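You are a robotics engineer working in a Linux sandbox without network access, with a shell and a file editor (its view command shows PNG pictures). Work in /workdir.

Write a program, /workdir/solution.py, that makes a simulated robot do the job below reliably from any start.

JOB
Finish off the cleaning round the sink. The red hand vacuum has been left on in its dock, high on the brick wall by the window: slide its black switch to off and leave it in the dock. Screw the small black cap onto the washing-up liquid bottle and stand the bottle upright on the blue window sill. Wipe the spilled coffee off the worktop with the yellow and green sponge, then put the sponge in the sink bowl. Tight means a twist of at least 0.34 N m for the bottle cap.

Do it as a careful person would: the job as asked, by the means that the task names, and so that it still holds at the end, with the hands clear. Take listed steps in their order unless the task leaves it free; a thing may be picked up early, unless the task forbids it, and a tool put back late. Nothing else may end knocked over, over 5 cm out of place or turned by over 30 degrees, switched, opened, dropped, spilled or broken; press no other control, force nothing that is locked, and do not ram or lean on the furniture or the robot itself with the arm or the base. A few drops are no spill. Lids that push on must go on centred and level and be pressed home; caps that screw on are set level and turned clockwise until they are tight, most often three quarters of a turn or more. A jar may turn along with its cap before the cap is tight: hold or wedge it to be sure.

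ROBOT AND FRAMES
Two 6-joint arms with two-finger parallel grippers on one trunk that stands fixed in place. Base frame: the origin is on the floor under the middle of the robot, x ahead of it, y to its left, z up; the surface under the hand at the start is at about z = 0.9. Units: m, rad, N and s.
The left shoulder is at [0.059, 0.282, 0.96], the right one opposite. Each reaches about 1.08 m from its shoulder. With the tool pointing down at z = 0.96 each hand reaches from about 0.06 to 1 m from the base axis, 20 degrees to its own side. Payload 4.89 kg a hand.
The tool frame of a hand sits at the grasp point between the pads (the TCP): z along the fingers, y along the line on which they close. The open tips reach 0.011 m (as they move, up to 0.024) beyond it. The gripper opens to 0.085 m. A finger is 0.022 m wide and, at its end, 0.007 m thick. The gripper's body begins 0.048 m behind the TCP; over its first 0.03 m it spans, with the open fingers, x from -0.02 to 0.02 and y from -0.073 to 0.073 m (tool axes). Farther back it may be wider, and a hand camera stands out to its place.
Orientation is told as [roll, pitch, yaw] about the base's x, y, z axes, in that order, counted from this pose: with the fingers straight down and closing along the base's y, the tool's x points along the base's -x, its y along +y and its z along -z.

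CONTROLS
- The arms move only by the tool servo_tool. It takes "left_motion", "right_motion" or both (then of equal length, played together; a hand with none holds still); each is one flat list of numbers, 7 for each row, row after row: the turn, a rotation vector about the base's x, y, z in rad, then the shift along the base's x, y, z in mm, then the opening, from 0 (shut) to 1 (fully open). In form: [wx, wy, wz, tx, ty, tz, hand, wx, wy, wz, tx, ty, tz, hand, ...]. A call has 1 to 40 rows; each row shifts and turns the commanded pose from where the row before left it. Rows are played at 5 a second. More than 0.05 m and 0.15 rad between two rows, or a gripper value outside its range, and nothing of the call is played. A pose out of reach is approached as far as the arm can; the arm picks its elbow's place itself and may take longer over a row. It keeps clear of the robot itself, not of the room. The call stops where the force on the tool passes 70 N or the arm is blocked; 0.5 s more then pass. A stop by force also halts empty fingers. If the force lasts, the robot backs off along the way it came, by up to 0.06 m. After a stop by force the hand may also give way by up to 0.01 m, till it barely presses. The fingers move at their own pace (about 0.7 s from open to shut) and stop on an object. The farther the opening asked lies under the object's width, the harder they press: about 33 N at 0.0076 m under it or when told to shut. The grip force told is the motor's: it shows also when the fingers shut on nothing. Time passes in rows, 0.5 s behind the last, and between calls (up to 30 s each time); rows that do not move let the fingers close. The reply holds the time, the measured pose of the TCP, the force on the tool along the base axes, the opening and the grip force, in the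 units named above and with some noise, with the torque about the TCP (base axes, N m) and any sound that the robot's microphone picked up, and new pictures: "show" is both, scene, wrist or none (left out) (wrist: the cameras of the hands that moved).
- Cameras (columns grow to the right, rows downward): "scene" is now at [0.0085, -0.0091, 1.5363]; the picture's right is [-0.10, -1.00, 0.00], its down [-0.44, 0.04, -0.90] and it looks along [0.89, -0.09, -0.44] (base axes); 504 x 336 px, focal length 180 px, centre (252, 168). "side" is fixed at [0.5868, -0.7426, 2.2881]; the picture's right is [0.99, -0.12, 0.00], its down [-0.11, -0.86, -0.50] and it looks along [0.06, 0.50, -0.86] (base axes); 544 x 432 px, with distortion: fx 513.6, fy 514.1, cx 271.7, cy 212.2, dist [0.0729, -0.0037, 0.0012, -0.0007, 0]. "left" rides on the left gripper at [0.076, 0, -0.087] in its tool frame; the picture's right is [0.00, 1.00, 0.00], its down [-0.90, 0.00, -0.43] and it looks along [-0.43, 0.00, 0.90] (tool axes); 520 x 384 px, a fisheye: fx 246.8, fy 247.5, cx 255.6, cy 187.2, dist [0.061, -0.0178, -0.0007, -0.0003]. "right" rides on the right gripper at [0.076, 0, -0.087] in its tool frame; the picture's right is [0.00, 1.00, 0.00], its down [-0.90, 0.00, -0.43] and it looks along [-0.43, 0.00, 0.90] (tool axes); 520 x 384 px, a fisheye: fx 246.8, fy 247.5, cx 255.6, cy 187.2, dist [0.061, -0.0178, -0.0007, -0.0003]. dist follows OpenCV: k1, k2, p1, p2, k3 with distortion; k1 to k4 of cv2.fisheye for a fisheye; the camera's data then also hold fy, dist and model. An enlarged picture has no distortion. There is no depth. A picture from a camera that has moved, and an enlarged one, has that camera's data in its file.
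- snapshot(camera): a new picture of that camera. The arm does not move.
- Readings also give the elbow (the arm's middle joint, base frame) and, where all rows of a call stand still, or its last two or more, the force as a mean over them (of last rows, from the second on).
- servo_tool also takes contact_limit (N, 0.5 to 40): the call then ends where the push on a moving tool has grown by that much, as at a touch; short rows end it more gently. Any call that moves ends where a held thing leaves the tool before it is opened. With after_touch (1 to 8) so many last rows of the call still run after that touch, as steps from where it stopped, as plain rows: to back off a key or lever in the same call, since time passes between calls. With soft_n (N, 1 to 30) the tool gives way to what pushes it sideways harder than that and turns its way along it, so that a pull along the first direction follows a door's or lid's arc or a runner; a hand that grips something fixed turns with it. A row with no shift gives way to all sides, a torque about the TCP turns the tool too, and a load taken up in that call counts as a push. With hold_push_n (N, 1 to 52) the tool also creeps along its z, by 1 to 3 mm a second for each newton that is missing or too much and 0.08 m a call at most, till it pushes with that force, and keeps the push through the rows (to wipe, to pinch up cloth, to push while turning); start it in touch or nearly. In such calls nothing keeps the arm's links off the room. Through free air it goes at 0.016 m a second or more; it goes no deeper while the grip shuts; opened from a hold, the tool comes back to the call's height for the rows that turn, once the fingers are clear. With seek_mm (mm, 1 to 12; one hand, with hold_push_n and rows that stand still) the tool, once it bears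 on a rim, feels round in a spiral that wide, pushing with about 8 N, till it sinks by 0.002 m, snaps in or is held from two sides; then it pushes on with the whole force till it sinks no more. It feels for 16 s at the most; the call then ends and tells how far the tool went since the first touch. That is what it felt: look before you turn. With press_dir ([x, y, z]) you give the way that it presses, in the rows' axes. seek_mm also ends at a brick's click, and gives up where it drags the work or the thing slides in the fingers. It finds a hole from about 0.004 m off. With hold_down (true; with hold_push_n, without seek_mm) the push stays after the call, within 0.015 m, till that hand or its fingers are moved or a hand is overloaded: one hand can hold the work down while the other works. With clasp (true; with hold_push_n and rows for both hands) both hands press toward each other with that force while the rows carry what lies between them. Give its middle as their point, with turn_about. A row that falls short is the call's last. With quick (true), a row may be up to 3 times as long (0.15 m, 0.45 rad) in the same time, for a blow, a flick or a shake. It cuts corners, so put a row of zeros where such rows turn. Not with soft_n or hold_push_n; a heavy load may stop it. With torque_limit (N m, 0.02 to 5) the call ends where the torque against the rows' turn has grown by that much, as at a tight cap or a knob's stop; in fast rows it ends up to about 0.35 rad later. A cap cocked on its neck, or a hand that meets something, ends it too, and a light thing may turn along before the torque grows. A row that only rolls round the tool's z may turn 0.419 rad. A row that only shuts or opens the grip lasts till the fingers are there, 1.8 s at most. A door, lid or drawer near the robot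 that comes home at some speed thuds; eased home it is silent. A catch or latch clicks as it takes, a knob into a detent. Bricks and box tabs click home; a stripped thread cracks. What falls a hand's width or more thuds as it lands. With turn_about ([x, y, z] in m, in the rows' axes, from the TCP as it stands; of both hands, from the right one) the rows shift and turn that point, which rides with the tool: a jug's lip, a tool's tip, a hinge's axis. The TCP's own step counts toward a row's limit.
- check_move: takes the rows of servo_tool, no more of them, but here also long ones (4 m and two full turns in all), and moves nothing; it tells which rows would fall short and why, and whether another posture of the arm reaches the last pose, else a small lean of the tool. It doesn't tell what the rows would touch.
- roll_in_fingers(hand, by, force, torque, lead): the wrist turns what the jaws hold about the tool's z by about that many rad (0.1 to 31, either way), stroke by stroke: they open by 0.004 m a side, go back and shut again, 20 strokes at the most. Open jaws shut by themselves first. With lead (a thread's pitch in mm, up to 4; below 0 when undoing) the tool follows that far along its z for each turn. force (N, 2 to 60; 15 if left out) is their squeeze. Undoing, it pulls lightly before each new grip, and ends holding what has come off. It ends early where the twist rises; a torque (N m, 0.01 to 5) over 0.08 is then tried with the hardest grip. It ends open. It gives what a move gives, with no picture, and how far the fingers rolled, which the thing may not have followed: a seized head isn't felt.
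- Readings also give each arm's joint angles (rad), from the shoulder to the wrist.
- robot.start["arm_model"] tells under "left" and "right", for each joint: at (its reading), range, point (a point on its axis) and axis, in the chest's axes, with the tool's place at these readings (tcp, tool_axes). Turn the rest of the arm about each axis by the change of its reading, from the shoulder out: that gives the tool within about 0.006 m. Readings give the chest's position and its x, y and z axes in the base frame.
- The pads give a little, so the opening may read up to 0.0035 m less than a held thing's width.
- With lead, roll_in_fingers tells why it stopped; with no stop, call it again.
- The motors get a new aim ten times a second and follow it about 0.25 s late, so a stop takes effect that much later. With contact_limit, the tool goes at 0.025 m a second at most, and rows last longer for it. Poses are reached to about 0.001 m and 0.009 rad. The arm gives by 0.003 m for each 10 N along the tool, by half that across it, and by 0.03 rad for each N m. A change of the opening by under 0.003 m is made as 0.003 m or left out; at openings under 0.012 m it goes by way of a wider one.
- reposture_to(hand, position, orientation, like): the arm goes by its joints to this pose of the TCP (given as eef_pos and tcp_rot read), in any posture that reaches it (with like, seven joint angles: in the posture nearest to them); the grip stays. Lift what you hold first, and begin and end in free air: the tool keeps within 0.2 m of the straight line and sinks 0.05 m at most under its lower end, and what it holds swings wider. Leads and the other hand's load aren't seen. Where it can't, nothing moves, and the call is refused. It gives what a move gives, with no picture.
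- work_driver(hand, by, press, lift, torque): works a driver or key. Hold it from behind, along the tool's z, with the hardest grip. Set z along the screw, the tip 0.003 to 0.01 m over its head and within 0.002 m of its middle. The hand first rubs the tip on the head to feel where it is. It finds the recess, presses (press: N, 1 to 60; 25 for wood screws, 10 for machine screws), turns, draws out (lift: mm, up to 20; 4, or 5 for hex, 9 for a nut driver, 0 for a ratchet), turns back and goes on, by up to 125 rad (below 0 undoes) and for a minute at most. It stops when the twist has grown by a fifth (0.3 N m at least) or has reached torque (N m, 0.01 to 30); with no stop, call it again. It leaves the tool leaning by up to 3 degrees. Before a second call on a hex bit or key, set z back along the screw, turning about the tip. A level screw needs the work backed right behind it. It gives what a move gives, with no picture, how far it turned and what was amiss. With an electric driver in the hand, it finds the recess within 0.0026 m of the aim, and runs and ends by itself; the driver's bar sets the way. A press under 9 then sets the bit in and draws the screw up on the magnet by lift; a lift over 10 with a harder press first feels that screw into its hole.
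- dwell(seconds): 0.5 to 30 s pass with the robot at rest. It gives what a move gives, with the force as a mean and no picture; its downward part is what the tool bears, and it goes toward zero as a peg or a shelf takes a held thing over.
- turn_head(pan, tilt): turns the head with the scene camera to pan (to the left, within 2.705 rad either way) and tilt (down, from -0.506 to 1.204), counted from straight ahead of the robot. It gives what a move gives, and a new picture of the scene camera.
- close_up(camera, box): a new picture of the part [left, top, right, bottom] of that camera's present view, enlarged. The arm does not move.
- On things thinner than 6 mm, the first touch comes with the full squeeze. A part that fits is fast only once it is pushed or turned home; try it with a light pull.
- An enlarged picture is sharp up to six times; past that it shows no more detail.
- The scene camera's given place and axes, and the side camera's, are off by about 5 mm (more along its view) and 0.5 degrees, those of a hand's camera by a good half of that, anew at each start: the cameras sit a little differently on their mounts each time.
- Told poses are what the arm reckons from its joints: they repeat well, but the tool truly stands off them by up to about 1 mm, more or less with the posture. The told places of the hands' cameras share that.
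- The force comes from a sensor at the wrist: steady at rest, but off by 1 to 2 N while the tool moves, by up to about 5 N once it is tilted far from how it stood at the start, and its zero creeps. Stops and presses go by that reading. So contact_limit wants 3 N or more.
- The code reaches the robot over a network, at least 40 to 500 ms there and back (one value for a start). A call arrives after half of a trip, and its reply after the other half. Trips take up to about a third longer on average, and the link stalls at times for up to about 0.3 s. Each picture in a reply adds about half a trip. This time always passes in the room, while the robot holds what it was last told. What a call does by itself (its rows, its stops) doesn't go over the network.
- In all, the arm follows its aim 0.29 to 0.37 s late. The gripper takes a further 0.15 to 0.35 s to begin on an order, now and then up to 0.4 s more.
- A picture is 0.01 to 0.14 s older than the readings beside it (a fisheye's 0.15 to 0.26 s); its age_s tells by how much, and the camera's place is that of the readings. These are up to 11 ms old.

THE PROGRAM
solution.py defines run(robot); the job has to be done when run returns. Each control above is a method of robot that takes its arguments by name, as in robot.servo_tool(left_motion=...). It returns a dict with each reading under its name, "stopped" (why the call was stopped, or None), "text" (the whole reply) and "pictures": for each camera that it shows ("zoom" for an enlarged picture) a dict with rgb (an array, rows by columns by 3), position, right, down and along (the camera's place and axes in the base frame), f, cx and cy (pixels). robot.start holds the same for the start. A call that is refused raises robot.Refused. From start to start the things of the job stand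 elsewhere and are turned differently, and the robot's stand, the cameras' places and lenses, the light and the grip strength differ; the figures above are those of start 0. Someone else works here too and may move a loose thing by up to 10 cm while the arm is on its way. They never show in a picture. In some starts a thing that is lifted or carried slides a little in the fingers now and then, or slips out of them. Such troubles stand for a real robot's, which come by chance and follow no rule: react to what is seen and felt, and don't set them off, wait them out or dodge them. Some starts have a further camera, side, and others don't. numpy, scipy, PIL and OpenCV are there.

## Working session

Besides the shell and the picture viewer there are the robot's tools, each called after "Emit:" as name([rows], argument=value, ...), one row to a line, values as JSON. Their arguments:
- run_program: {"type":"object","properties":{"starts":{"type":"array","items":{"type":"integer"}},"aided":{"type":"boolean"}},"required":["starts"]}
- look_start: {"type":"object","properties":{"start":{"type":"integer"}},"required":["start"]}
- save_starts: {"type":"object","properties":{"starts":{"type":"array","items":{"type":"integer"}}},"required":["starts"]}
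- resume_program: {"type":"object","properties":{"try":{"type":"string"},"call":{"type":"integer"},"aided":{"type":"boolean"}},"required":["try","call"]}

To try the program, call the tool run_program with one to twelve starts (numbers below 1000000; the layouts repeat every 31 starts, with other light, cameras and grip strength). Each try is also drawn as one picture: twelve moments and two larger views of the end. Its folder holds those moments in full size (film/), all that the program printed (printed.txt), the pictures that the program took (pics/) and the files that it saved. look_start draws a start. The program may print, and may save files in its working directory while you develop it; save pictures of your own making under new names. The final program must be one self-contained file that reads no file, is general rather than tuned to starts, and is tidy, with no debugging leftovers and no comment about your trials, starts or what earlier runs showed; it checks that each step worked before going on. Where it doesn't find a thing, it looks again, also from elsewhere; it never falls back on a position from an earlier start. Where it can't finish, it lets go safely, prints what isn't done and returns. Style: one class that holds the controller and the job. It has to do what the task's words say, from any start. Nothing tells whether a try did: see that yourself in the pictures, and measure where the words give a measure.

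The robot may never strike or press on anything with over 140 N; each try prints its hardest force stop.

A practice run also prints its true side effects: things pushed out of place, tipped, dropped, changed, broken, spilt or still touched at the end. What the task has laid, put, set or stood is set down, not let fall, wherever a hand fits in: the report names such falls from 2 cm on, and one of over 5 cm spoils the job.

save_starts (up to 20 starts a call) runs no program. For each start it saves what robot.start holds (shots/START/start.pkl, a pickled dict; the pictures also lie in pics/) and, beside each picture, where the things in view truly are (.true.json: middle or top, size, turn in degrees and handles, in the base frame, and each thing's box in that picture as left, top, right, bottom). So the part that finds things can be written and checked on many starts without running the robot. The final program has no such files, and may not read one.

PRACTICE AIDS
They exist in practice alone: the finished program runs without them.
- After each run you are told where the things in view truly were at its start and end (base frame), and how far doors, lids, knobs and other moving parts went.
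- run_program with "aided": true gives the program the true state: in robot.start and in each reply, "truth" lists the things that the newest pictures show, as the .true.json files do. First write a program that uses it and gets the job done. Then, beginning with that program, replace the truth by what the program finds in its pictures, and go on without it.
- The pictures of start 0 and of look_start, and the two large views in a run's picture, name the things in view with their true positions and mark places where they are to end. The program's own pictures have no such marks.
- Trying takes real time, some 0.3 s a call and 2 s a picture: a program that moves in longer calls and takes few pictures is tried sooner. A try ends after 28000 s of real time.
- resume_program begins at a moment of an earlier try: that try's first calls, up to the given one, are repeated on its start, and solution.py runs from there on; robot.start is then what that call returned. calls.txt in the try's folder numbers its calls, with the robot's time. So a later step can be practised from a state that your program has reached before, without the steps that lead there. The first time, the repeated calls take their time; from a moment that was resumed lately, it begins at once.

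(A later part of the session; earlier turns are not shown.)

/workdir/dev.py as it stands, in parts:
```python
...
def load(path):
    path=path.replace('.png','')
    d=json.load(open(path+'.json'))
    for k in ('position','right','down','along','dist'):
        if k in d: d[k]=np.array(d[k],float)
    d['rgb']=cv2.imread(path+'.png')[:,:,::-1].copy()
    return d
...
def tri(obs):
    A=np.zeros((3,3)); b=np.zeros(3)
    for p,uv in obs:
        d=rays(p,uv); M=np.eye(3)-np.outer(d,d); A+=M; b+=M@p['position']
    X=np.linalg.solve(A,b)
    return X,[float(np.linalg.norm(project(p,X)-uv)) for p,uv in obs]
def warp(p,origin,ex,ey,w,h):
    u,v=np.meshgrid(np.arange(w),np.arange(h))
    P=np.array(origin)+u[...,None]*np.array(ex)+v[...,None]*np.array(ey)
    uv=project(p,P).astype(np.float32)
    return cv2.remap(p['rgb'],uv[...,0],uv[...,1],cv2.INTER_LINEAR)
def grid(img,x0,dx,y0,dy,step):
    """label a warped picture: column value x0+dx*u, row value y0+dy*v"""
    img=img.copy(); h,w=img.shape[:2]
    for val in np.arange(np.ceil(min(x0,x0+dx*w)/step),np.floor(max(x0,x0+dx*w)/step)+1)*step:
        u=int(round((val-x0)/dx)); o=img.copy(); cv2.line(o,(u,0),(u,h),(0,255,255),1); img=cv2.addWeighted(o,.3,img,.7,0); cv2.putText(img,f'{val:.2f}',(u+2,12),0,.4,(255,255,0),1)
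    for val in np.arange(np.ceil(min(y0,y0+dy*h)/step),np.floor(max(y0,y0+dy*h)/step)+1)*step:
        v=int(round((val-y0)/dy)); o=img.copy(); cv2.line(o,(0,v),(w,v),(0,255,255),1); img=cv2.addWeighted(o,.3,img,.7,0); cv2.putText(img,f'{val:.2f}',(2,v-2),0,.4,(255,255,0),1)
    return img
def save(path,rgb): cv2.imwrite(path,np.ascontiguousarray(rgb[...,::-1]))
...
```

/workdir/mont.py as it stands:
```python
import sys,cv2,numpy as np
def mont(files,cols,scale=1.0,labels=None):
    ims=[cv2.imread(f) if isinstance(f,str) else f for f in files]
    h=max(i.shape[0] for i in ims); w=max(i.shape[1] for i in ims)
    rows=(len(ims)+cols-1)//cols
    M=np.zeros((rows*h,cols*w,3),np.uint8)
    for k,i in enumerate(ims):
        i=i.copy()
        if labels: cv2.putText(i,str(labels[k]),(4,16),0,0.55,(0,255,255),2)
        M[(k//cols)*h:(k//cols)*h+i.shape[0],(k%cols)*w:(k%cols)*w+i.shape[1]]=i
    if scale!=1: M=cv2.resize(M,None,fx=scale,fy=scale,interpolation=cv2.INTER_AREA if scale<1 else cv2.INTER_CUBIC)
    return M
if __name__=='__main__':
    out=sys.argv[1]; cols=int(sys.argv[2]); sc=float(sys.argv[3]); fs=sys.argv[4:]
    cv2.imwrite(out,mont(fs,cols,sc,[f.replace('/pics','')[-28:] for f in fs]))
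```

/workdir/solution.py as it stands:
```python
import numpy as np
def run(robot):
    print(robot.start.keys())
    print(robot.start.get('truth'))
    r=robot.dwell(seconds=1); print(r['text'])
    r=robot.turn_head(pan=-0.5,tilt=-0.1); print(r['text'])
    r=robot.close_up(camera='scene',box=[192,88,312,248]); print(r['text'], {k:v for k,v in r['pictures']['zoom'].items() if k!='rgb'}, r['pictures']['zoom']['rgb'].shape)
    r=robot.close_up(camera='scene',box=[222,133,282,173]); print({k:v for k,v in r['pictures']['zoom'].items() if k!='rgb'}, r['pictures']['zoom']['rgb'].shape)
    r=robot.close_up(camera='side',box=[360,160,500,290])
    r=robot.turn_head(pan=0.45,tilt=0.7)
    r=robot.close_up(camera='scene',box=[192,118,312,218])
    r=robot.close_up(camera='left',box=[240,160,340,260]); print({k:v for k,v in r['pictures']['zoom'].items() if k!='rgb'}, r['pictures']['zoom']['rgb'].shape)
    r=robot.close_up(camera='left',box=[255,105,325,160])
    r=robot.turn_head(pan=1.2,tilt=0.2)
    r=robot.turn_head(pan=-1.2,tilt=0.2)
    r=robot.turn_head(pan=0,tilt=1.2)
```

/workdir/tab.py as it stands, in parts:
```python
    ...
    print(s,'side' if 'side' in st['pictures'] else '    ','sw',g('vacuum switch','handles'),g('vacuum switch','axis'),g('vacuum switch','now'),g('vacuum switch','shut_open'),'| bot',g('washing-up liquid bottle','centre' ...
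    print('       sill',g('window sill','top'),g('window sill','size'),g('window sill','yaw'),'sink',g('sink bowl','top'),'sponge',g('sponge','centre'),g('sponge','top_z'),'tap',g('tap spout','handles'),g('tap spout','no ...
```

View /workdir/v/a.png

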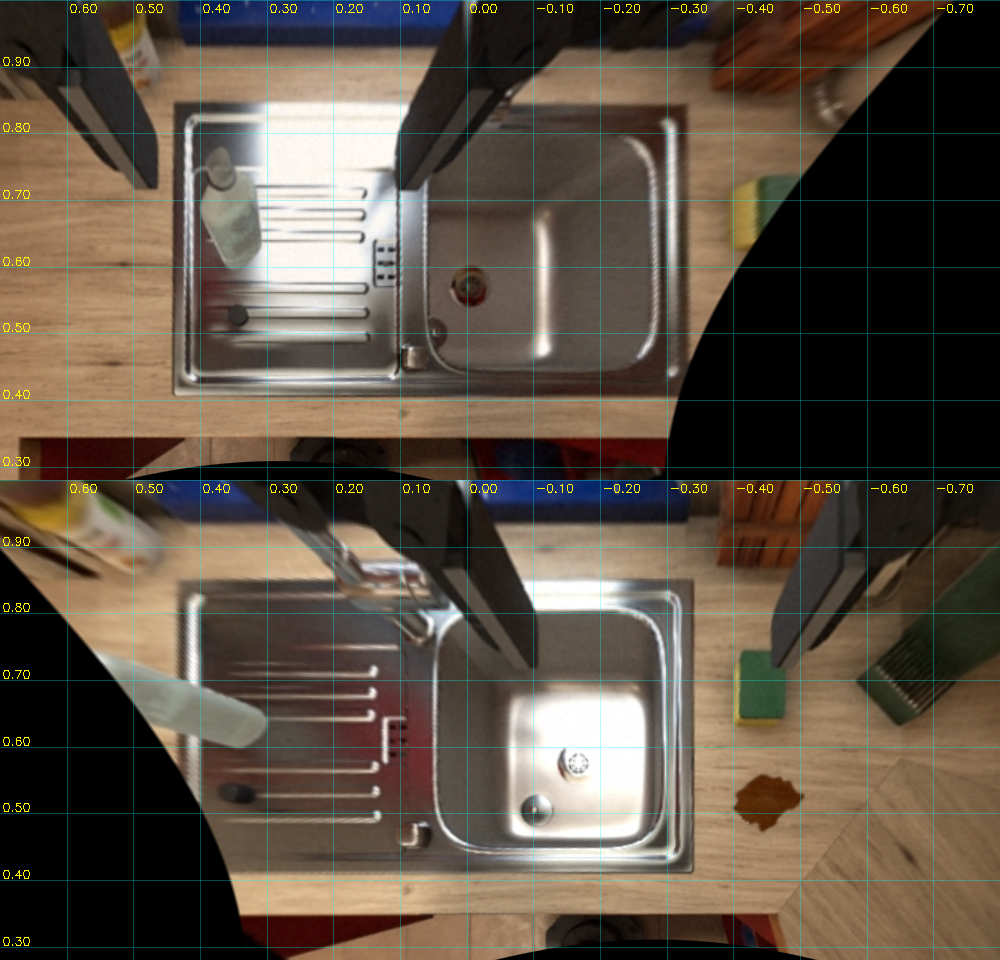

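View /workdir/v/b.png

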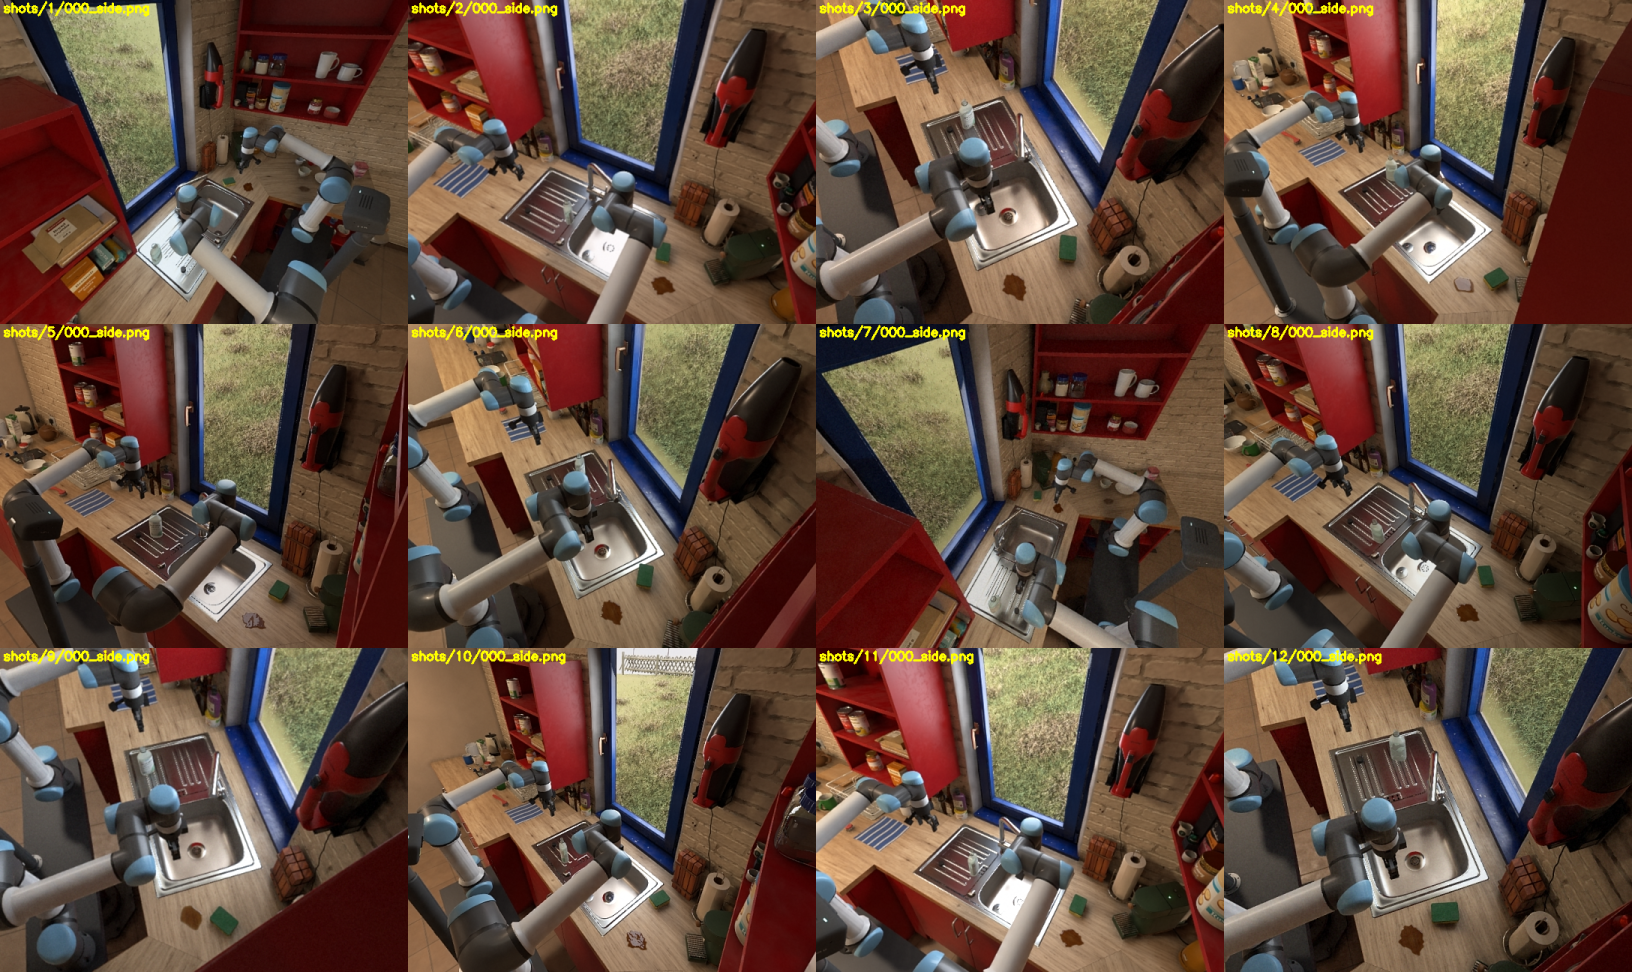

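```bash
cd /workdir; cat > base.py <<'E'
import numpy as np, cv2
from scipy.spatial.transform import Rotation as Rot
DOWN=np.diag([-1.,1,-1])
def tool(yaw=0,tilt=0,roll=0):
    return Rot.from_euler('ZYZ',[yaw,-tilt,roll],degrees=True).as_matrix()@DOWN
def project(p,P):
    c=(np.asarray(P,float)-p['position'])@np.array([p['right'],p['down'],p['along']]).T
    x,y,z=c[...,0],c[...,1],c[...,2]
    if p.get('model')=='fisheye':
        r=np.hypot(x,y)+1e-12; t=np.arctan2(r,z); k=p['dist']
        s=t*(1+k[0]*t**2+k[1]*t**4+k[2]*t**6+k[3]*t**8)/r
        a,b=x*s,y*s
    else: a,b=x/z,y/z
    return np.stack([p['cx']+p['f']*a,p['cy']+p.get('fy',p['f'])*b],-1)
class B:
    def __init__(s,robot):
        s.r=robot; s.now=dict(robot.start); s.grip={h:(1.0 if s.now[h+'_grasp_force']<3 and s.now[h+'_width']>0.08 else 0.0 if s.now[h+'_grasp_force']>3 else s.now[h+'_width']/0.085) for h in ('left','right')}; s.n=0; s.T={}; s.pics={}
        s.upd(robot.start)
    def upd(s,r):
        s.now.update(r); s.pics.update(r.get('pictures') or {})
        for t in r.get('truth') or []: s.T[t['name']]=t
        return r
    def call(s,name,**k):
        s.n+=1
        return s.upd(getattr(s.r,name)(**k))
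    def pose(s,h):
        return np.array(s.now[h+'_eef_pos']),Rot.from_euler('xyz',s.now[h+'_tcp_rot']).as_matrix()@DOWN
    def rep(s,h,tag=''):
        n=s.now; print(f"#{s.n} t={n['t']} {tag} {h} p",n[h+'_eef_pos'],'r',n[h+'_tcp_rot'],'F',n[h+'_contact_force'],'T',n[h+'_wrist_torque'],'w',n[h+'_width'],'g',n[h+'_grasp_force'],'q',n[h+'_joint angles'],'STOP' if n['stopped'] else '',n['stopped'] or '')
        ex=[l for l in n['text'].split('\n') if not l.startswith(('left_','right_','chest','head pan','t:'))]
        if ex: print('     ',ex)
    def move(s,h,p=None,R=None,step=0.035,turn=0.12,grip=None,quiet=False,**k):
        p0,R0=s.pose(h); p=p0 if p is None else np.array(p,float); R=R0 if R is None else R
        if grip is not None: s.grip[h]=grip
        w=Rot.from_matrix(R@R0.T).as_rotvec(); d=p-p0
        n=max(1,int(np.ceil(max(np.linalg.norm(d)/step,np.linalg.norm(w)/turn))))
        row=[*map(float,w/n),*map(float,d/n*1000),float(s.grip[h])]
        while n>0:
            m=min(n,40); n-=m
            r=s.call('servo_tool',**{h+'_motion':row*m},**k)
            if r['stopped']: break
        if not quiet: s.rep(h,'move')
        return r
    def rel(s,h,d,**k): return s.move(h,s.pose(h)[0]+d,**k)
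    def jaw(s,h,g):
        s.grip[h]=g; r=s.call('servo_tool',**{h+'_motion':[0,0,0,0,0,0,float(g)]}); s.rep(h,'jaw'); return r
    def snap(s,c): return s.call('snapshot',camera=c)['pictures'][c]
    def zoom(s,c,P,size):
        p=s.pics[c]; uv=project(p,P); r=size/2*p['f']/np.linalg.norm(np.array(P)-p['position']); a=1.5 if c=='scene' else 1
        H,W=p['rgb'].shape[:2]
        return s.call('close_up',camera=c,box=[float(max(0,uv[0]-r*a)),float(max(0,uv[1]-r)),float(min(W,uv[0]+r*a)),float(min(H,uv[1]+r))])['pictures']['zoom']
    def head(s,P):
        d=np.array(P)-[0,0,1.56]; return s.call('turn_head',pan=float(np.arctan2(d[1],d[0])),tilt=float(np.clip(np.arctan2(-d[2],np.hypot(d[0],d[1])),-.5,1.2)))['pictures']['scene']
E
cat base.py - > solution.py <<'E'
def run(robot):
    b=B(robot)
    sw=np.array([0.804,-0.442,1.684])
    b.move('right',(0.5,-0.3,1.45),tool(0,60),grip=0.0)
    b.move('right',(0.68,-0.442,1.68),tool(0,90))
    b.snap('right'); b.zoom('right',sw,0.12)
    b.head((0.65,-0.442,1.66)); b.zoom('scene',(0.62,-0.442,1.64),0.25)
    b.move('right',(0.68,-0.33,1.70),tool(-30,100))
    b.move('right',(0.78,-0.34,1.72),tool(-60,105))
    b.snap('right'); b.zoom('right',sw,0.12)
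    b.move('right',(0.68,-0.33,1.70),tool(-30,100))
    b.move('right',(0.5,-0.3,1.45),tool(0,60),grip=1.0)
    b.snap('right')
    b.move('right',(0.5,-0.1,1.2),tool(30,45))
    b.move('right',(0.54,0.18,1.04),tool(60,60))
    b.snap('right'); b.zoom('right',(0.631,0.336,0.985),0.22)
    b.head((0.5,0.15,1.04)); b.zoom('scene',(0.5,0.1,1.05),0.35)
    b.move('right',(0.5,-0.1,1.2),tool(30,45))
    b.move('left',(0.6,0.22,1.25),tool(0,45))
    b.snap('left')
    b.move('left',(0.85,0.24,1.16),tool(0,45))
    b.snap('left')
    b.head((0.97,0.2,1.0)); b.zoom('scene',(0.97,0.2,1.0),0.45)
    b.snap('right')
E
```

```text
(no output)
```

Emit:
run_program(starts=[0], aided=true)

```text
start 0: the program ran to its end; ended at 31 s after 27 calls; force stops 0; side effects: sponge was laid on the spill, not wiped over it; picture: runs/004_start0/film.png
truly, at the start (base frame, m): vacuum switch middle [0.809, -0.442, 1.683], slid to 0.009 (shut 0.0, open 0.009); washing-up liquid bottle middle [0.631, 0.336, 0.985], turned 134.0 degrees; window sill top [0.974, 0.05, 0.93], turned -90.0 degrees; sponge middle [0.678, -0.433, 0.916]; sink bowl top [0.631, -0.121, 0.74], turned -90.0 degrees; bottle cap middle [0.53, 0.34, 0.907], turned -90.0 degrees; roll of freezer bags middle [0.743, 0.553, 1.255], turned -90.0 degrees; tap spout middle [0.762, 0.033, 1.148], turned to 0.0 degrees (shut -15.0, open 95.0); waste knob middle [0.468, 0.079, 0.908], turned to -0.0 degrees (shut 0.0, open 70.0); roll of bin bags middle [0.743, 0.602, 1.257], turned -90.0 degrees; ice cube bag box middle [0.742, 0.602, 1.295], turned 0.0 degrees; washing soda box middle [0.685, 0.684, 1.298], turned -90.0 degrees; tap lever middle [0.784, -0.007, 1.012], turned to 0.0 degrees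 (shut 0.0, open 30.0); soap pump middle [0.896, 0.496, 1.134], slid to -0.0 (shut 0.0, open 0.013)
truly, at the end (base frame, m): vacuum switch middle [0.809, -0.442, 1.683], slid to 0.009 (shut 0.0, open 0.009); washing-up liquid bottle middle [0.631, 0.336, 0.985], turned 134.0 degrees; window sill top [0.974, 0.05, 0.93], turned -90.0 degrees; sponge middle [0.678, -0.433, 0.916]; sink bowl top [0.631, -0.121, 0.74], turned -90.0 degrees; tap spout middle [0.762, 0.033, 1.148], turned to 0.0 degrees (shut -15.0, open 95.0); soap pump middle [0.896, 0.496, 1.134], slid to -0.0 (shut 0.0, open 0.013); hand soap bottle middle [0.9, 0.493, 1.044], turned -74.0 degrees; tap lever middle [0.784, -0.007, 1.012], turned to 0.0 degrees (shut 0.0, open 30.0); tap temperature collar middle [0.784, 0.01, 0.963], turned to -0.0 degrees (shut -30.0, open 45.0); balm lid middle [0.9, 0.497, 0.965], turned -70.0 degrees; waste knob middle [0.468, 0.079, 0.908], turned to -0.0 degrees (shut 0.0, open 70.0); roll of freezer bags middle [0.743, 0.553, 1.255], turned -90.0 degrees; hand balm tub middle [0.9, 0.497, 0.933], turned -70.0 degrees; right stop valve middle [0.845, 0.584, 1.064], turned to 360.0 degrees (shut 0.0, open 360.0); window handle middle [0.969, 0.366, 1.484], turned to 0.0 degrees (shut 0.0, open 180.0)
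truly, parts that move: vacuum switch slides from 0 (shut) to 9 (open) mm: 9 at the start, 9 to 9 on the way, 9 at the end; tap spout turns from -15 (shut) to 95 (open) degrees: 0 at the start, 0 to 0 on the way, 0 at the end; waste knob turns from 0 (shut) to 70 (open) degrees: -0 at the start, -0 to -0 on the way, -0 at the end; tap lever turns from 0 (shut) to 30 (open) degrees: 0 at the start, 0 to 0 on the way, 0 at the end; soap pump slides from 0 (shut) to 13 (open) mm: -0 at the start, -0 to -0 on the way, -0 at the end; tap temperature collar turns from -30 (shut) to 45 (open) degrees: -0 at the start, -0 to -0 on the way, -0 at the end; right stop valve turns from 0 (shut) to 360 (open) degrees: 360 at the start, 360 to 360 on the way, 360 at the end; window handle turns from 0 (shut) to 180 (open) degrees: 0 at the start, 0 to 0 on the way, 0 at the end
urn about the tool's z of: [2.967, -2.967]"]
#7 t=8.8 move right p [0.6794, -0.3303, 1.7004] r [3.128, -1.398, 2.632] F [-1.8, -1.3, 2.6] T [0.09, 0.35, 0.33] w 0.0 g 24.7 q [0.175, 0.298, 0.0, 0.75, 2.843, 2.257, -0.141]  
      ["right joints allow a turn about the tool's z of: [3.142, -2.793]"]
#8 t=10.0 move right p [0.7171, -0.3328, 1.7067] r [-3.131, -1.372, 2.421] F [-1.5, -2.8, 2.1] T [0.04, 0.28, 0.53] w 0.0 g 25.0 q [0.216, 0.703, 0.0, 0.073, 2.672, 2.471, -0.26]  
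      ['right hand out of reach, approached as far as the arm can: row 2 (row 2: joint 3 at its end (1 is at the shoulder); short by 0.004 m and 0.017 rad)', "right joints allow a turn about the tool's z of: [3.316, -2.793]"]
#11 t=11.8 move right p [0.6792, -0.3301, 1.7001] r [3.142, -1.391, 2.614] F [-2.1, -1.3, 2.7] T [0.09, 0.37, 0.38] w 0.0 g 25.1 q [0.176, 0.302, 0.0, 0.752, 2.861, 2.26, -0.152]  
      ["right joints allow a turn about the tool's z of: [3.142, -2.793]"]
#12 t=14.3 move right p [0.5002, -0.3011, 1.4492] r [0.0, -1.054, -0.002] F [-0.3, -0.1, 3.6] T [-0.02, 0.44, 0.07] w 0.0851 g 0.0 q [-0.066, -0.471, 0.0, 1.669, 2.25, 1.513, -0.031]  
      ["right joints allow a turn about the tool's z of: [2.967, -2.967]"]
#14 t=17.1 move right p [0.4999, -0.0994, 1.2004] r [-0.002, -0.78, 0.522] F [-0.4, 0.3, 3.8] T [-0.23, 0.3, -0.01] w 0.0851 g 0.1 q [0.314, -0.255, 0.0, 2.0, 2.517, 1.428, -0.148]  
      ["right joints allow a turn about the tool's z of: [3.142, -2.793]"]
#15 t=20.0 move right p [0.5401, 0.1794, 1.0404] r [-0.002, -1.047, 1.054] F [0.0, 0.1, 3.2] T [-0.36, 0.24, 0.0] w 0.0851 g 0.1 q [0.597, 0.482, 0.0, 1.81, 3.292, 1.182, -0.241]  
      ["right joints allow a turn about the tool's z of: [3.142, -2.793]"]
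#20 t=24.8 move right p [0.5001, -0.1001, 1.2] r [0.004, -0.785, 0.522] F [0.4, 1.1, 2.6] T [-0.26, 0.31, -0.08] w 0.0851 g 0.1 q [0.309, -0.257, 0.0, 2.007, 2.524, 1.417, -0.152]  
      ["right joints allow a turn about the tool's z of: [3.142, -2.793]"]
#21 t=26.9 move left p [0.6002, 0.22, 1.2506] r [0.002, -0.784, 0.002] F [1.0, 0.2, -0.7] T [-0.05, 0.02, -0.1] w 0.0851 g 0.1 q [0.173, -0.152, 0.0, 1.794, 2.419, 1.696, 0.124]  
      ["left joints allow a turn about the tool's z of: [3.142, -2.793]"]
#23 t=29.3 move left p [0.8496, 0.2403, 1.1603] r [0.002, -0.782, 0.0] F [0.8, 0.9, -0.6] T [-0.13, 0.01, -0.18] w 0.0851 g 0.1 q [0.073, 0.429, 0.0, 1.36, 2.571, 1.627, 0.052]  
      ["left joints allow a turn about the tool's z of: [2.967, -2.967]"]
```

```bash
cd /workdir; cat > show.py <<'E'
import sys,glob,cv2,os
from mont import mont
run=sorted(glob.glob(f'runs/{sys.argv[1]}*'))[0]; cols=int(sys.argv[2]); sc=float(sys.argv[3])
fs=[]
for a in sys.argv[4:]: fs+=sorted(glob.glob(f'{run}/pics/{a}*.png'))
if not sys.argv[4:]: fs=[f for f in sorted(glob.glob(f'{run}/pics/*.png')) if '000_' not in f]
ims=[]
for f in fs:
    i=cv2.imread(f); k=min(520/i.shape[1],420/i.shape[0]); ims.append(cv2.resize(i,None,fx=k,fy=k,interpolation=cv2.INTER_AREA) if k<1 else i)
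cv2.imwrite('v/a.png',mont(ims,cols,sc,[os.path.basename(f)[:-4] for f in fs]))
E
python3 show.py 004 4 0.95; head -c 1200 runs/004_start0/printed.txt
```

```text
#1 t=2.5 move right p [0.4998, -0.2996, 1.4499] r [0.005, -1.044, -0.004] F [-0.5, -0.4, 2.7] T [-0.01, 0.29, 0.07] w 0.0 g 25.1 q [-0.063, -0.468, 0.0, 1.656, 2.232, 1.513, -0.03]  
      ["right joints allow a turn about the tool's z of: [2.967, -2.967]"]
#2 t=5.2 move right p [0.6792, -0.4412, 1.6805] r [-1.923, -1.564, 1.925] F [-1.5, -0.1, 3.8] T [-0.06, 0.53, 0.08] w 0.0 g 25.0 q [-0.421, 0.033, 0.0, 1.018, 2.623, 1.148, -0.005]  
      ["right joints allow a turn about the tool's z of: [2.967, -2.967]"]
#7 t=8.8 move right p [0.6794, -0.3303, 1.7004] r [3.128, -1.398, 2.632] F [-1.8, -1.3, 2.6] T [0.09, 0.35, 0.33] w 0.0 g 24.7 q [0.175, 0.298, 0.0, 0.75, 2.843, 2.257, -0.141]  
      ["right joints allow a turn about the tool's z of: [3.142, -2.793]"]
#8 t=10.0 move right p [0.7171, -0.3328, 1.7067] r [-3.131, -1.372, 2.421] F [-1.5, -2.8, 2.1] T [0.04, 0.28, 0.53] w 0.0 g 25.0 q [0.216, 0.703, 0.0, 0.073, 2.672, 2.471, -0.26]  
      ['right hand out of reach, approached as far as the arm can: row 2 (row 2: joint 3 at its end (1 is at the shoulder); short by 0.004 m and 0.017 rad)', "right joints allow a turn about the tool's z of: [3.316, -2.793]"]
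#11 t=11.8 move right p
```

View /workdir/v/a.png

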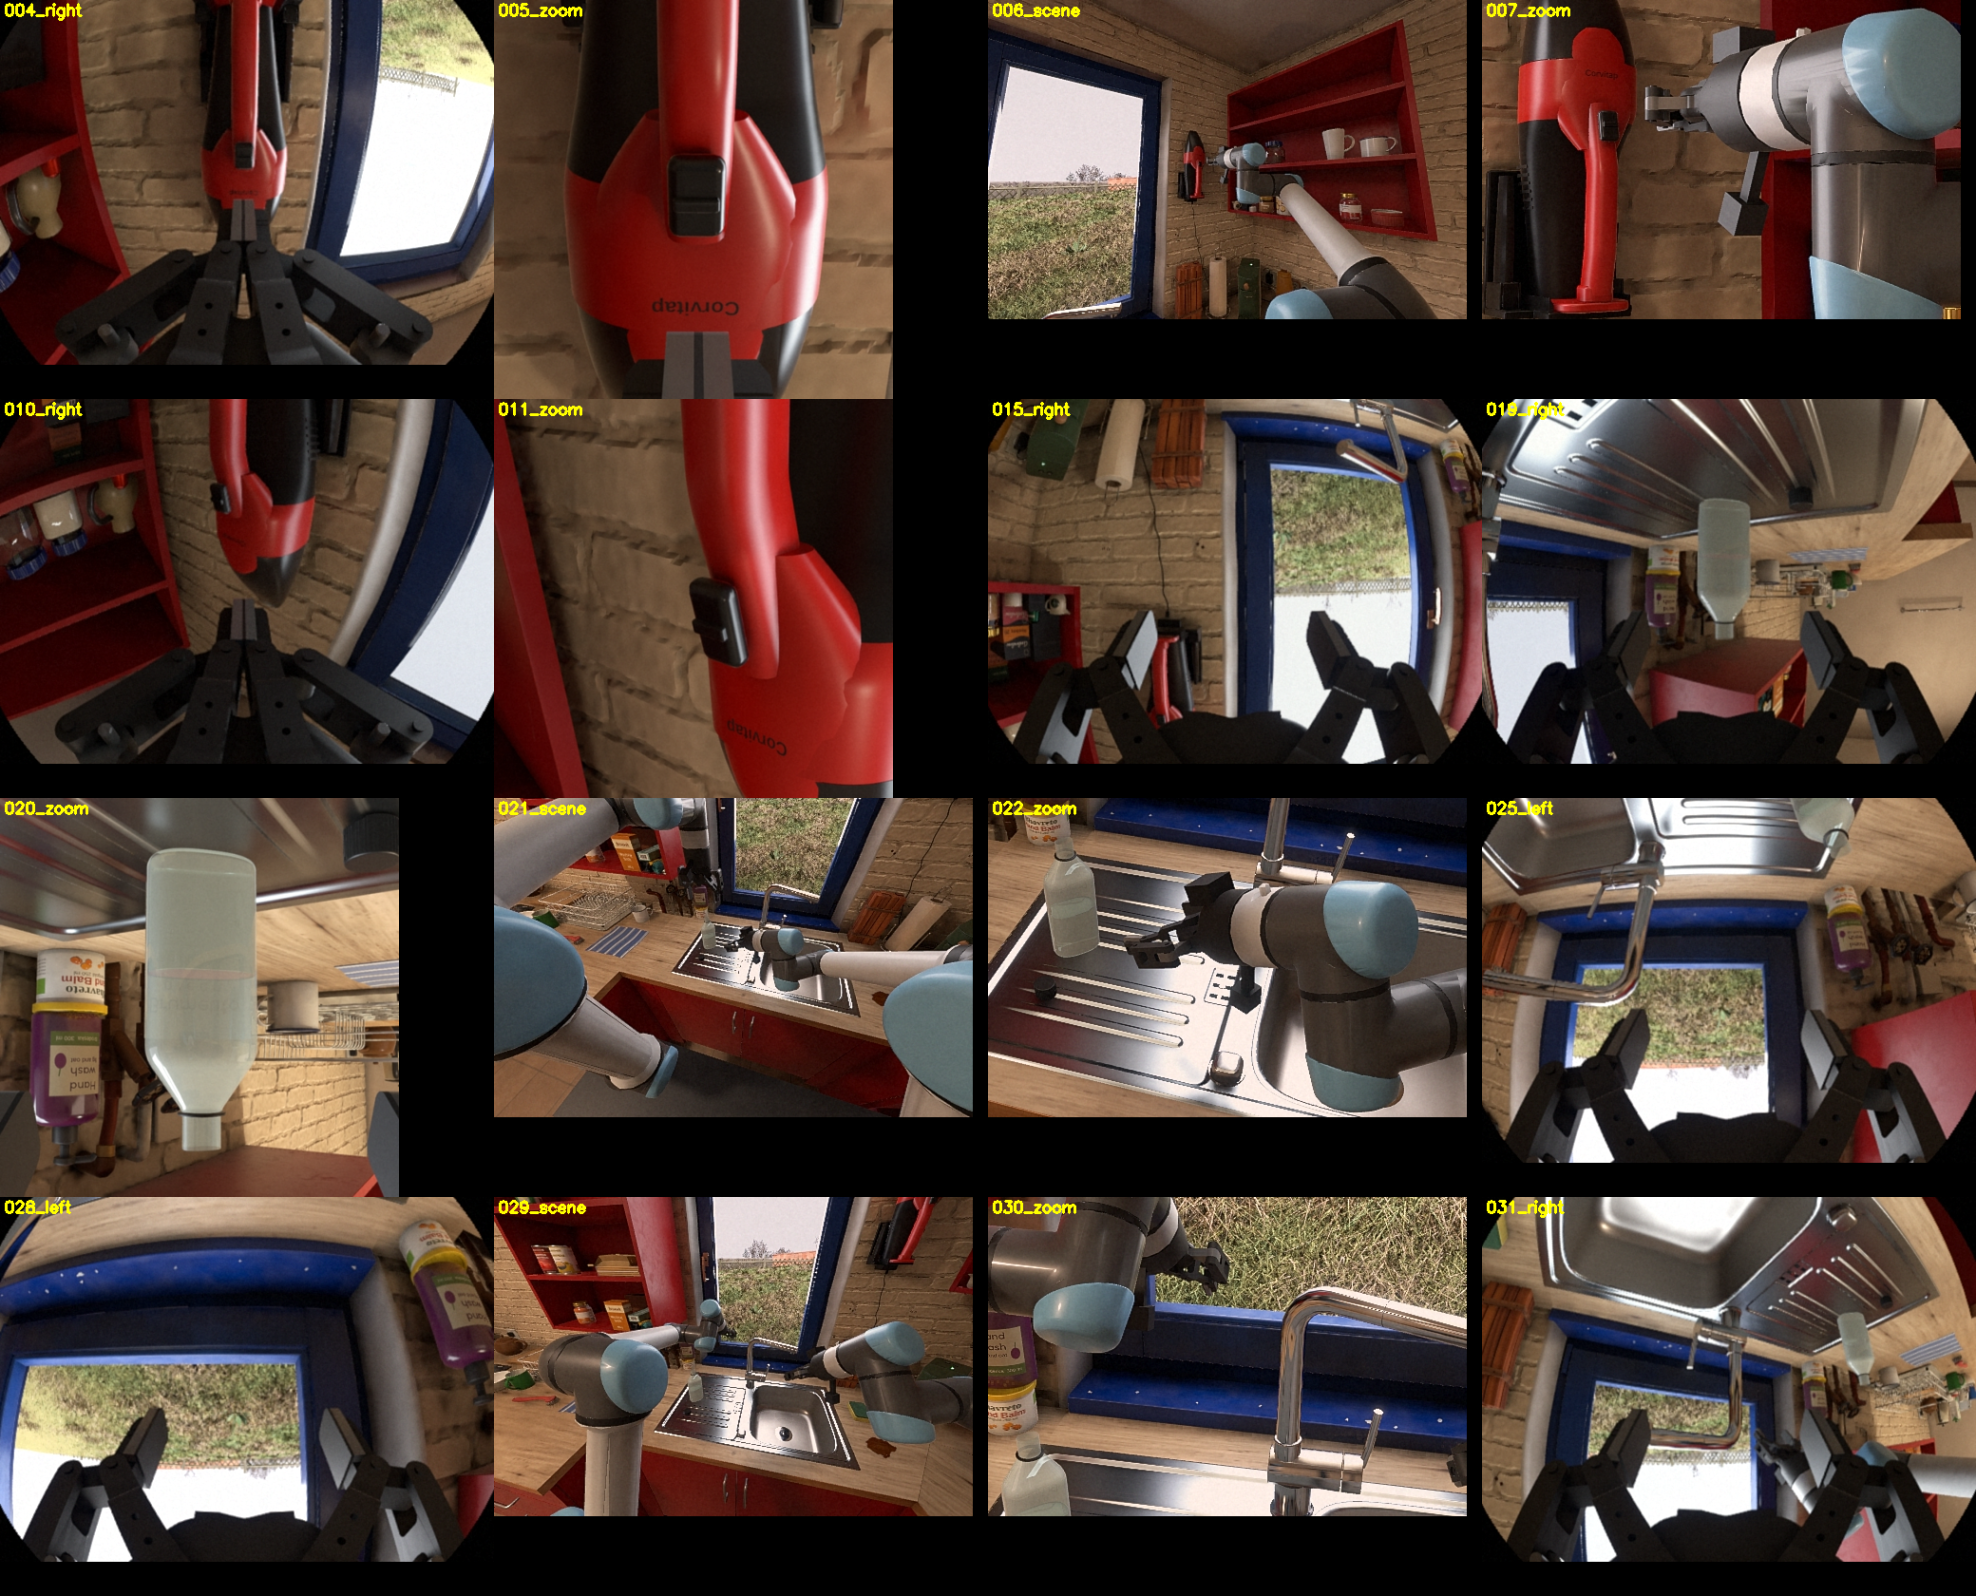

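```bash
cd /workdir; cat > t1.py <<'E'
from dev import *
R='runs/004_start0/pics/'
p=load(R+'020_zoom'); c=np.array([0.631,0.336,0]); d=c-p['position']; d[2]=0; d/=np.linalg.norm(d); e=np.array([d[1],-d[0],0]); print(np.degrees(np.arctan2(d[1],d[0])),p['position'])
s=0.00033
a=grid(warp(p,c-0.05*e+[0,0,1.09],e*s,(0,0,-s),300,640),-0.05,s,1.09,-s,0.01)
p=load(R+'005_zoom'); s=0.00012
ax=np.array([0.2,0,0.98]); c=np.array([0.804,-0.442,1.684])
b=grid(warp(p,c+[0,0.02,0]+ax*0.04,(0,-s,0),-ax*s,330,640),0.02,-s,0.04,-s,0.01)
p=load(R+'011_zoom')
cc=grid(warp(p,(0.79,-0.442+0.008,1.724),(s,0,0),(0,0,-s),400,640),0.79,s,1.724,-s,0.01)
p=load(R+'028_left'); s=0.0004
dd=grid(warp(p,(1.12,0.42,0.93),(0,-s,0),(-s,0,0),500,640),0.42,-s,1.12,-s,0.02)
save('v/a.png',np.hstack([a,b,cc,dd]))
E
python3 t1.py
```

```text
60.0040982740195 [0.4838 0.081  1.0183]
```

View /workdir/v/a.png

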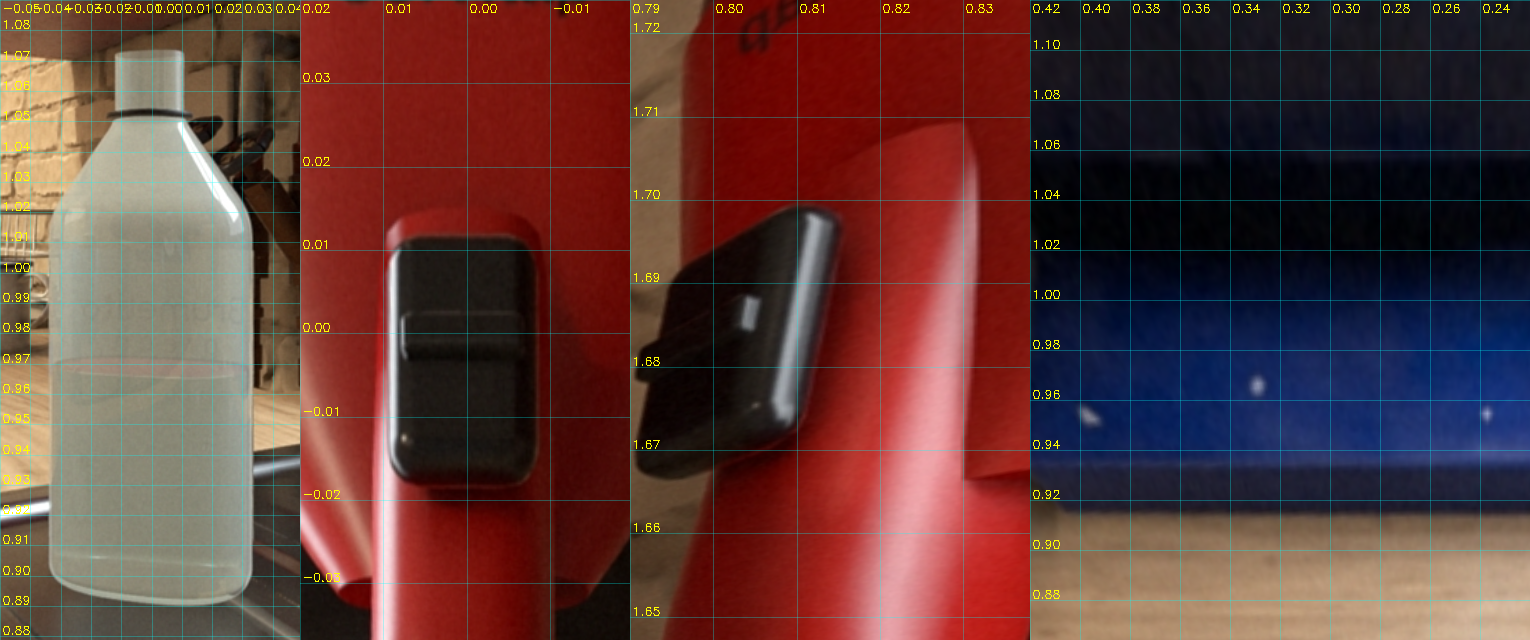

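```bash
cd /workdir; cat > t1.py <<'E'
from dev import *
R='runs/004_start0/pics/'; R3='runs/003_start0/pics/'
def crop(p,box,k):
    im=cv2.resize(p['rgb'][box[1]:box[3],box[0]:box[2]],None,fx=k,fy=k,interpolation=cv2.INTER_CUBIC)
    im=(255*(im/255.)**0.7).astype(np.uint8)
    return grid(im,box[0]-.5+.5/k,1/k,box[1]-.5+.5/k,1/k,20)
ims=[crop(load('shots/0/pics/000_scene'),(40,110,180,210),3.5),crop(load(R+'019_right'),(150,230,290,330),3.5),crop(load('shots/2/pics/000_side'),(90,130,230,230),3.5),
crop(load(R+'006_scene'),(240,150,520-20,290),1.9),crop(load('shots/7/pics/000_side'),(240,60,500,200),1.9),crop(load('shots/1/pics/000_side'),(260,60,520,200),1.9)]
save('v/a.png',mont(ims,3))
E
python3 t1.py
```

```text
(no output)
```

View /workdir/v/a.png

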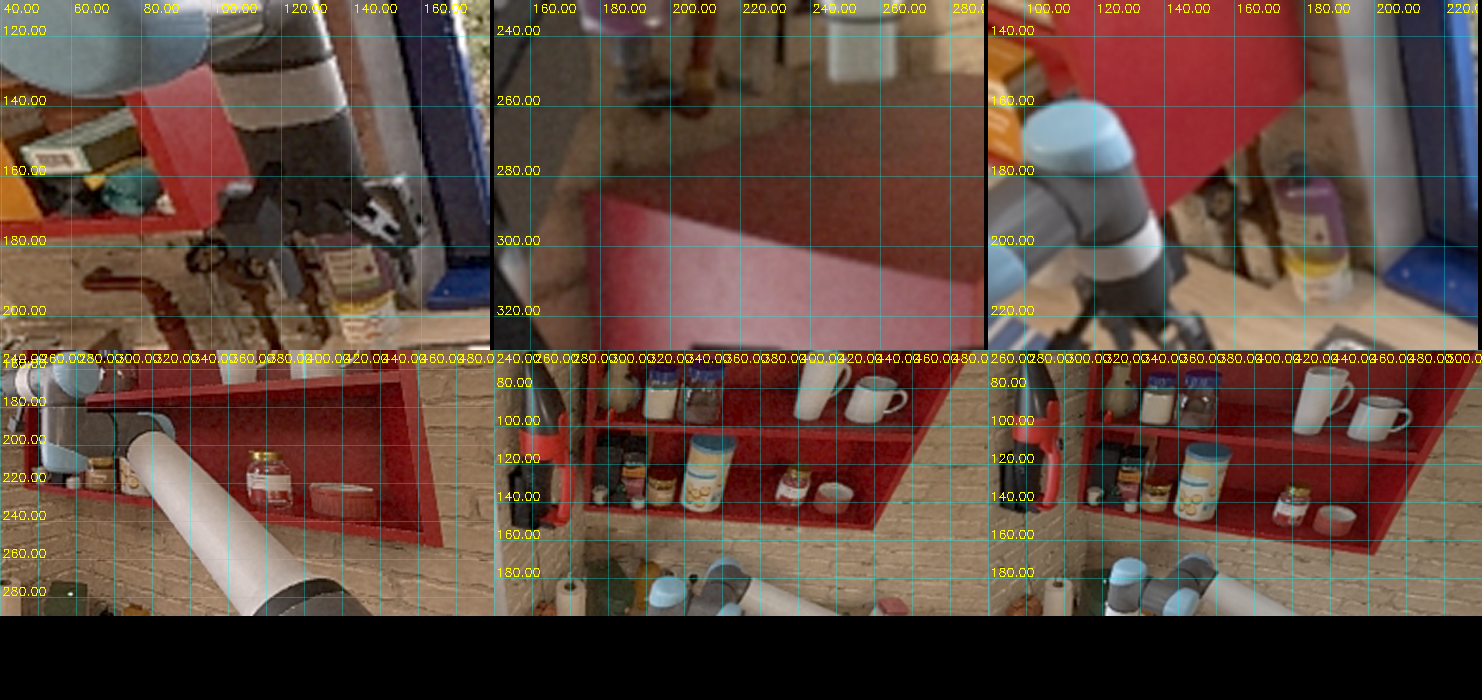

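```bash
cd /workdir; cat > t1.py <<'E'
from dev import *
R='runs/004_start0/pics/'; R3='runs/003_start0/pics/'
s0=load('shots/0/pics/000_scene'); r19=load(R+'019_right'); s2=load('shots/2/pics/000_side'); s2['position'][1]+=0.05
print('left cab front corner',tri([(s0,(95,176)),(r19,(287,311))]))
print('left cab back corner',tri([(s2,(182,155)),(r19,(176,285))]))
a=load(R+'006_scene'); b=load('shots/7/pics/000_side'); c=load('shots/1/pics/000_side')
f=lambda x0,y0,X,Y:(x0+X/1.9,y0+(Y-350)/1.9)
print('right shelf near',tri([(a,f(240,150,442,547)),(b,f(240,60,873-494,530)),(c,f(260,60,1374-988,554))]))
print('right shelf far',tri([(a,f(240,150,24,489)),(b,f(240,60,582-494,511)),(c,f(260,60,1078-988,509))]))
E
python3 t1.py
```

```text
left cab front corner (array([0.65397307, 0.51276985, 1.21796088]), [1.9555095952419606, 3.28696719281619])
left cab back corner (array([0.95889022, 0.50403377, 1.22125018]), [0.14897539478499386, 0.24933798373245514])
right shelf near (array([ 0.08500776, -0.87915564,  1.41189909]), [0.7904935128267832, 1.220922850755419, 0.796567603642951])
right shelf far (array([ 0.85357478, -0.64562179,  1.41648068]), [1.187307068111502, 0.9876201868457689, 2.000037680222995])
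```

```bash
cd /workdir; sed -i "s/'t:'))\]/'t:','right joints allow','left joints allow'))]/" base.py; cat base.py - > solution.py <<'E'
def run(robot):
    b=B(robot)
    sw=np.array([0.804,-0.442,1.684]); ax=np.array([0.2,0,0.98])
    b.move('right',(0.5,-0.3,1.45),tool(0,60),grip=0.0,quiet=True)
    b.move('right',(0.76,-0.442,1.72),tool(0,90))
    for z in (1.73,1.72,1.712,1.70,1.684):
        b.move('right',(0.77,-0.442,z),tool(0,90),quiet=True)
        b.move('right',(0.83,-0.442,z),tool(0,90),step=0.002,contact_limit=3)
        b.move('right',(0.77,-0.442,z),tool(0,90),quiet=True)
    b.move('right',(0.77,-0.442,1.714),tool(0,90),quiet=True)
    b.move('right',(0.83,-0.442,1.714),tool(0,90),step=0.002,contact_limit=3)
    b.rel('right',[-0.002,0,0])
    b.snap('right'); b.zoom('right',sw,0.06)
    for i in range(12):
        b.rel('right',-ax*0.002); print('   sw',b.T['vacuum switch']['now']); b.snap('right'); print('   sw',b.T['vacuum switch']['now'])
        if b.now['right_contact_force'][2]>25: break
    b.rel('right',[-0.03,0,0.005])
    b.move('right',(0.68,-0.442,1.68),tool(0,90))
    b.snap('right'); b.zoom('right',sw,0.12)
E
```

```text
(no output)
```

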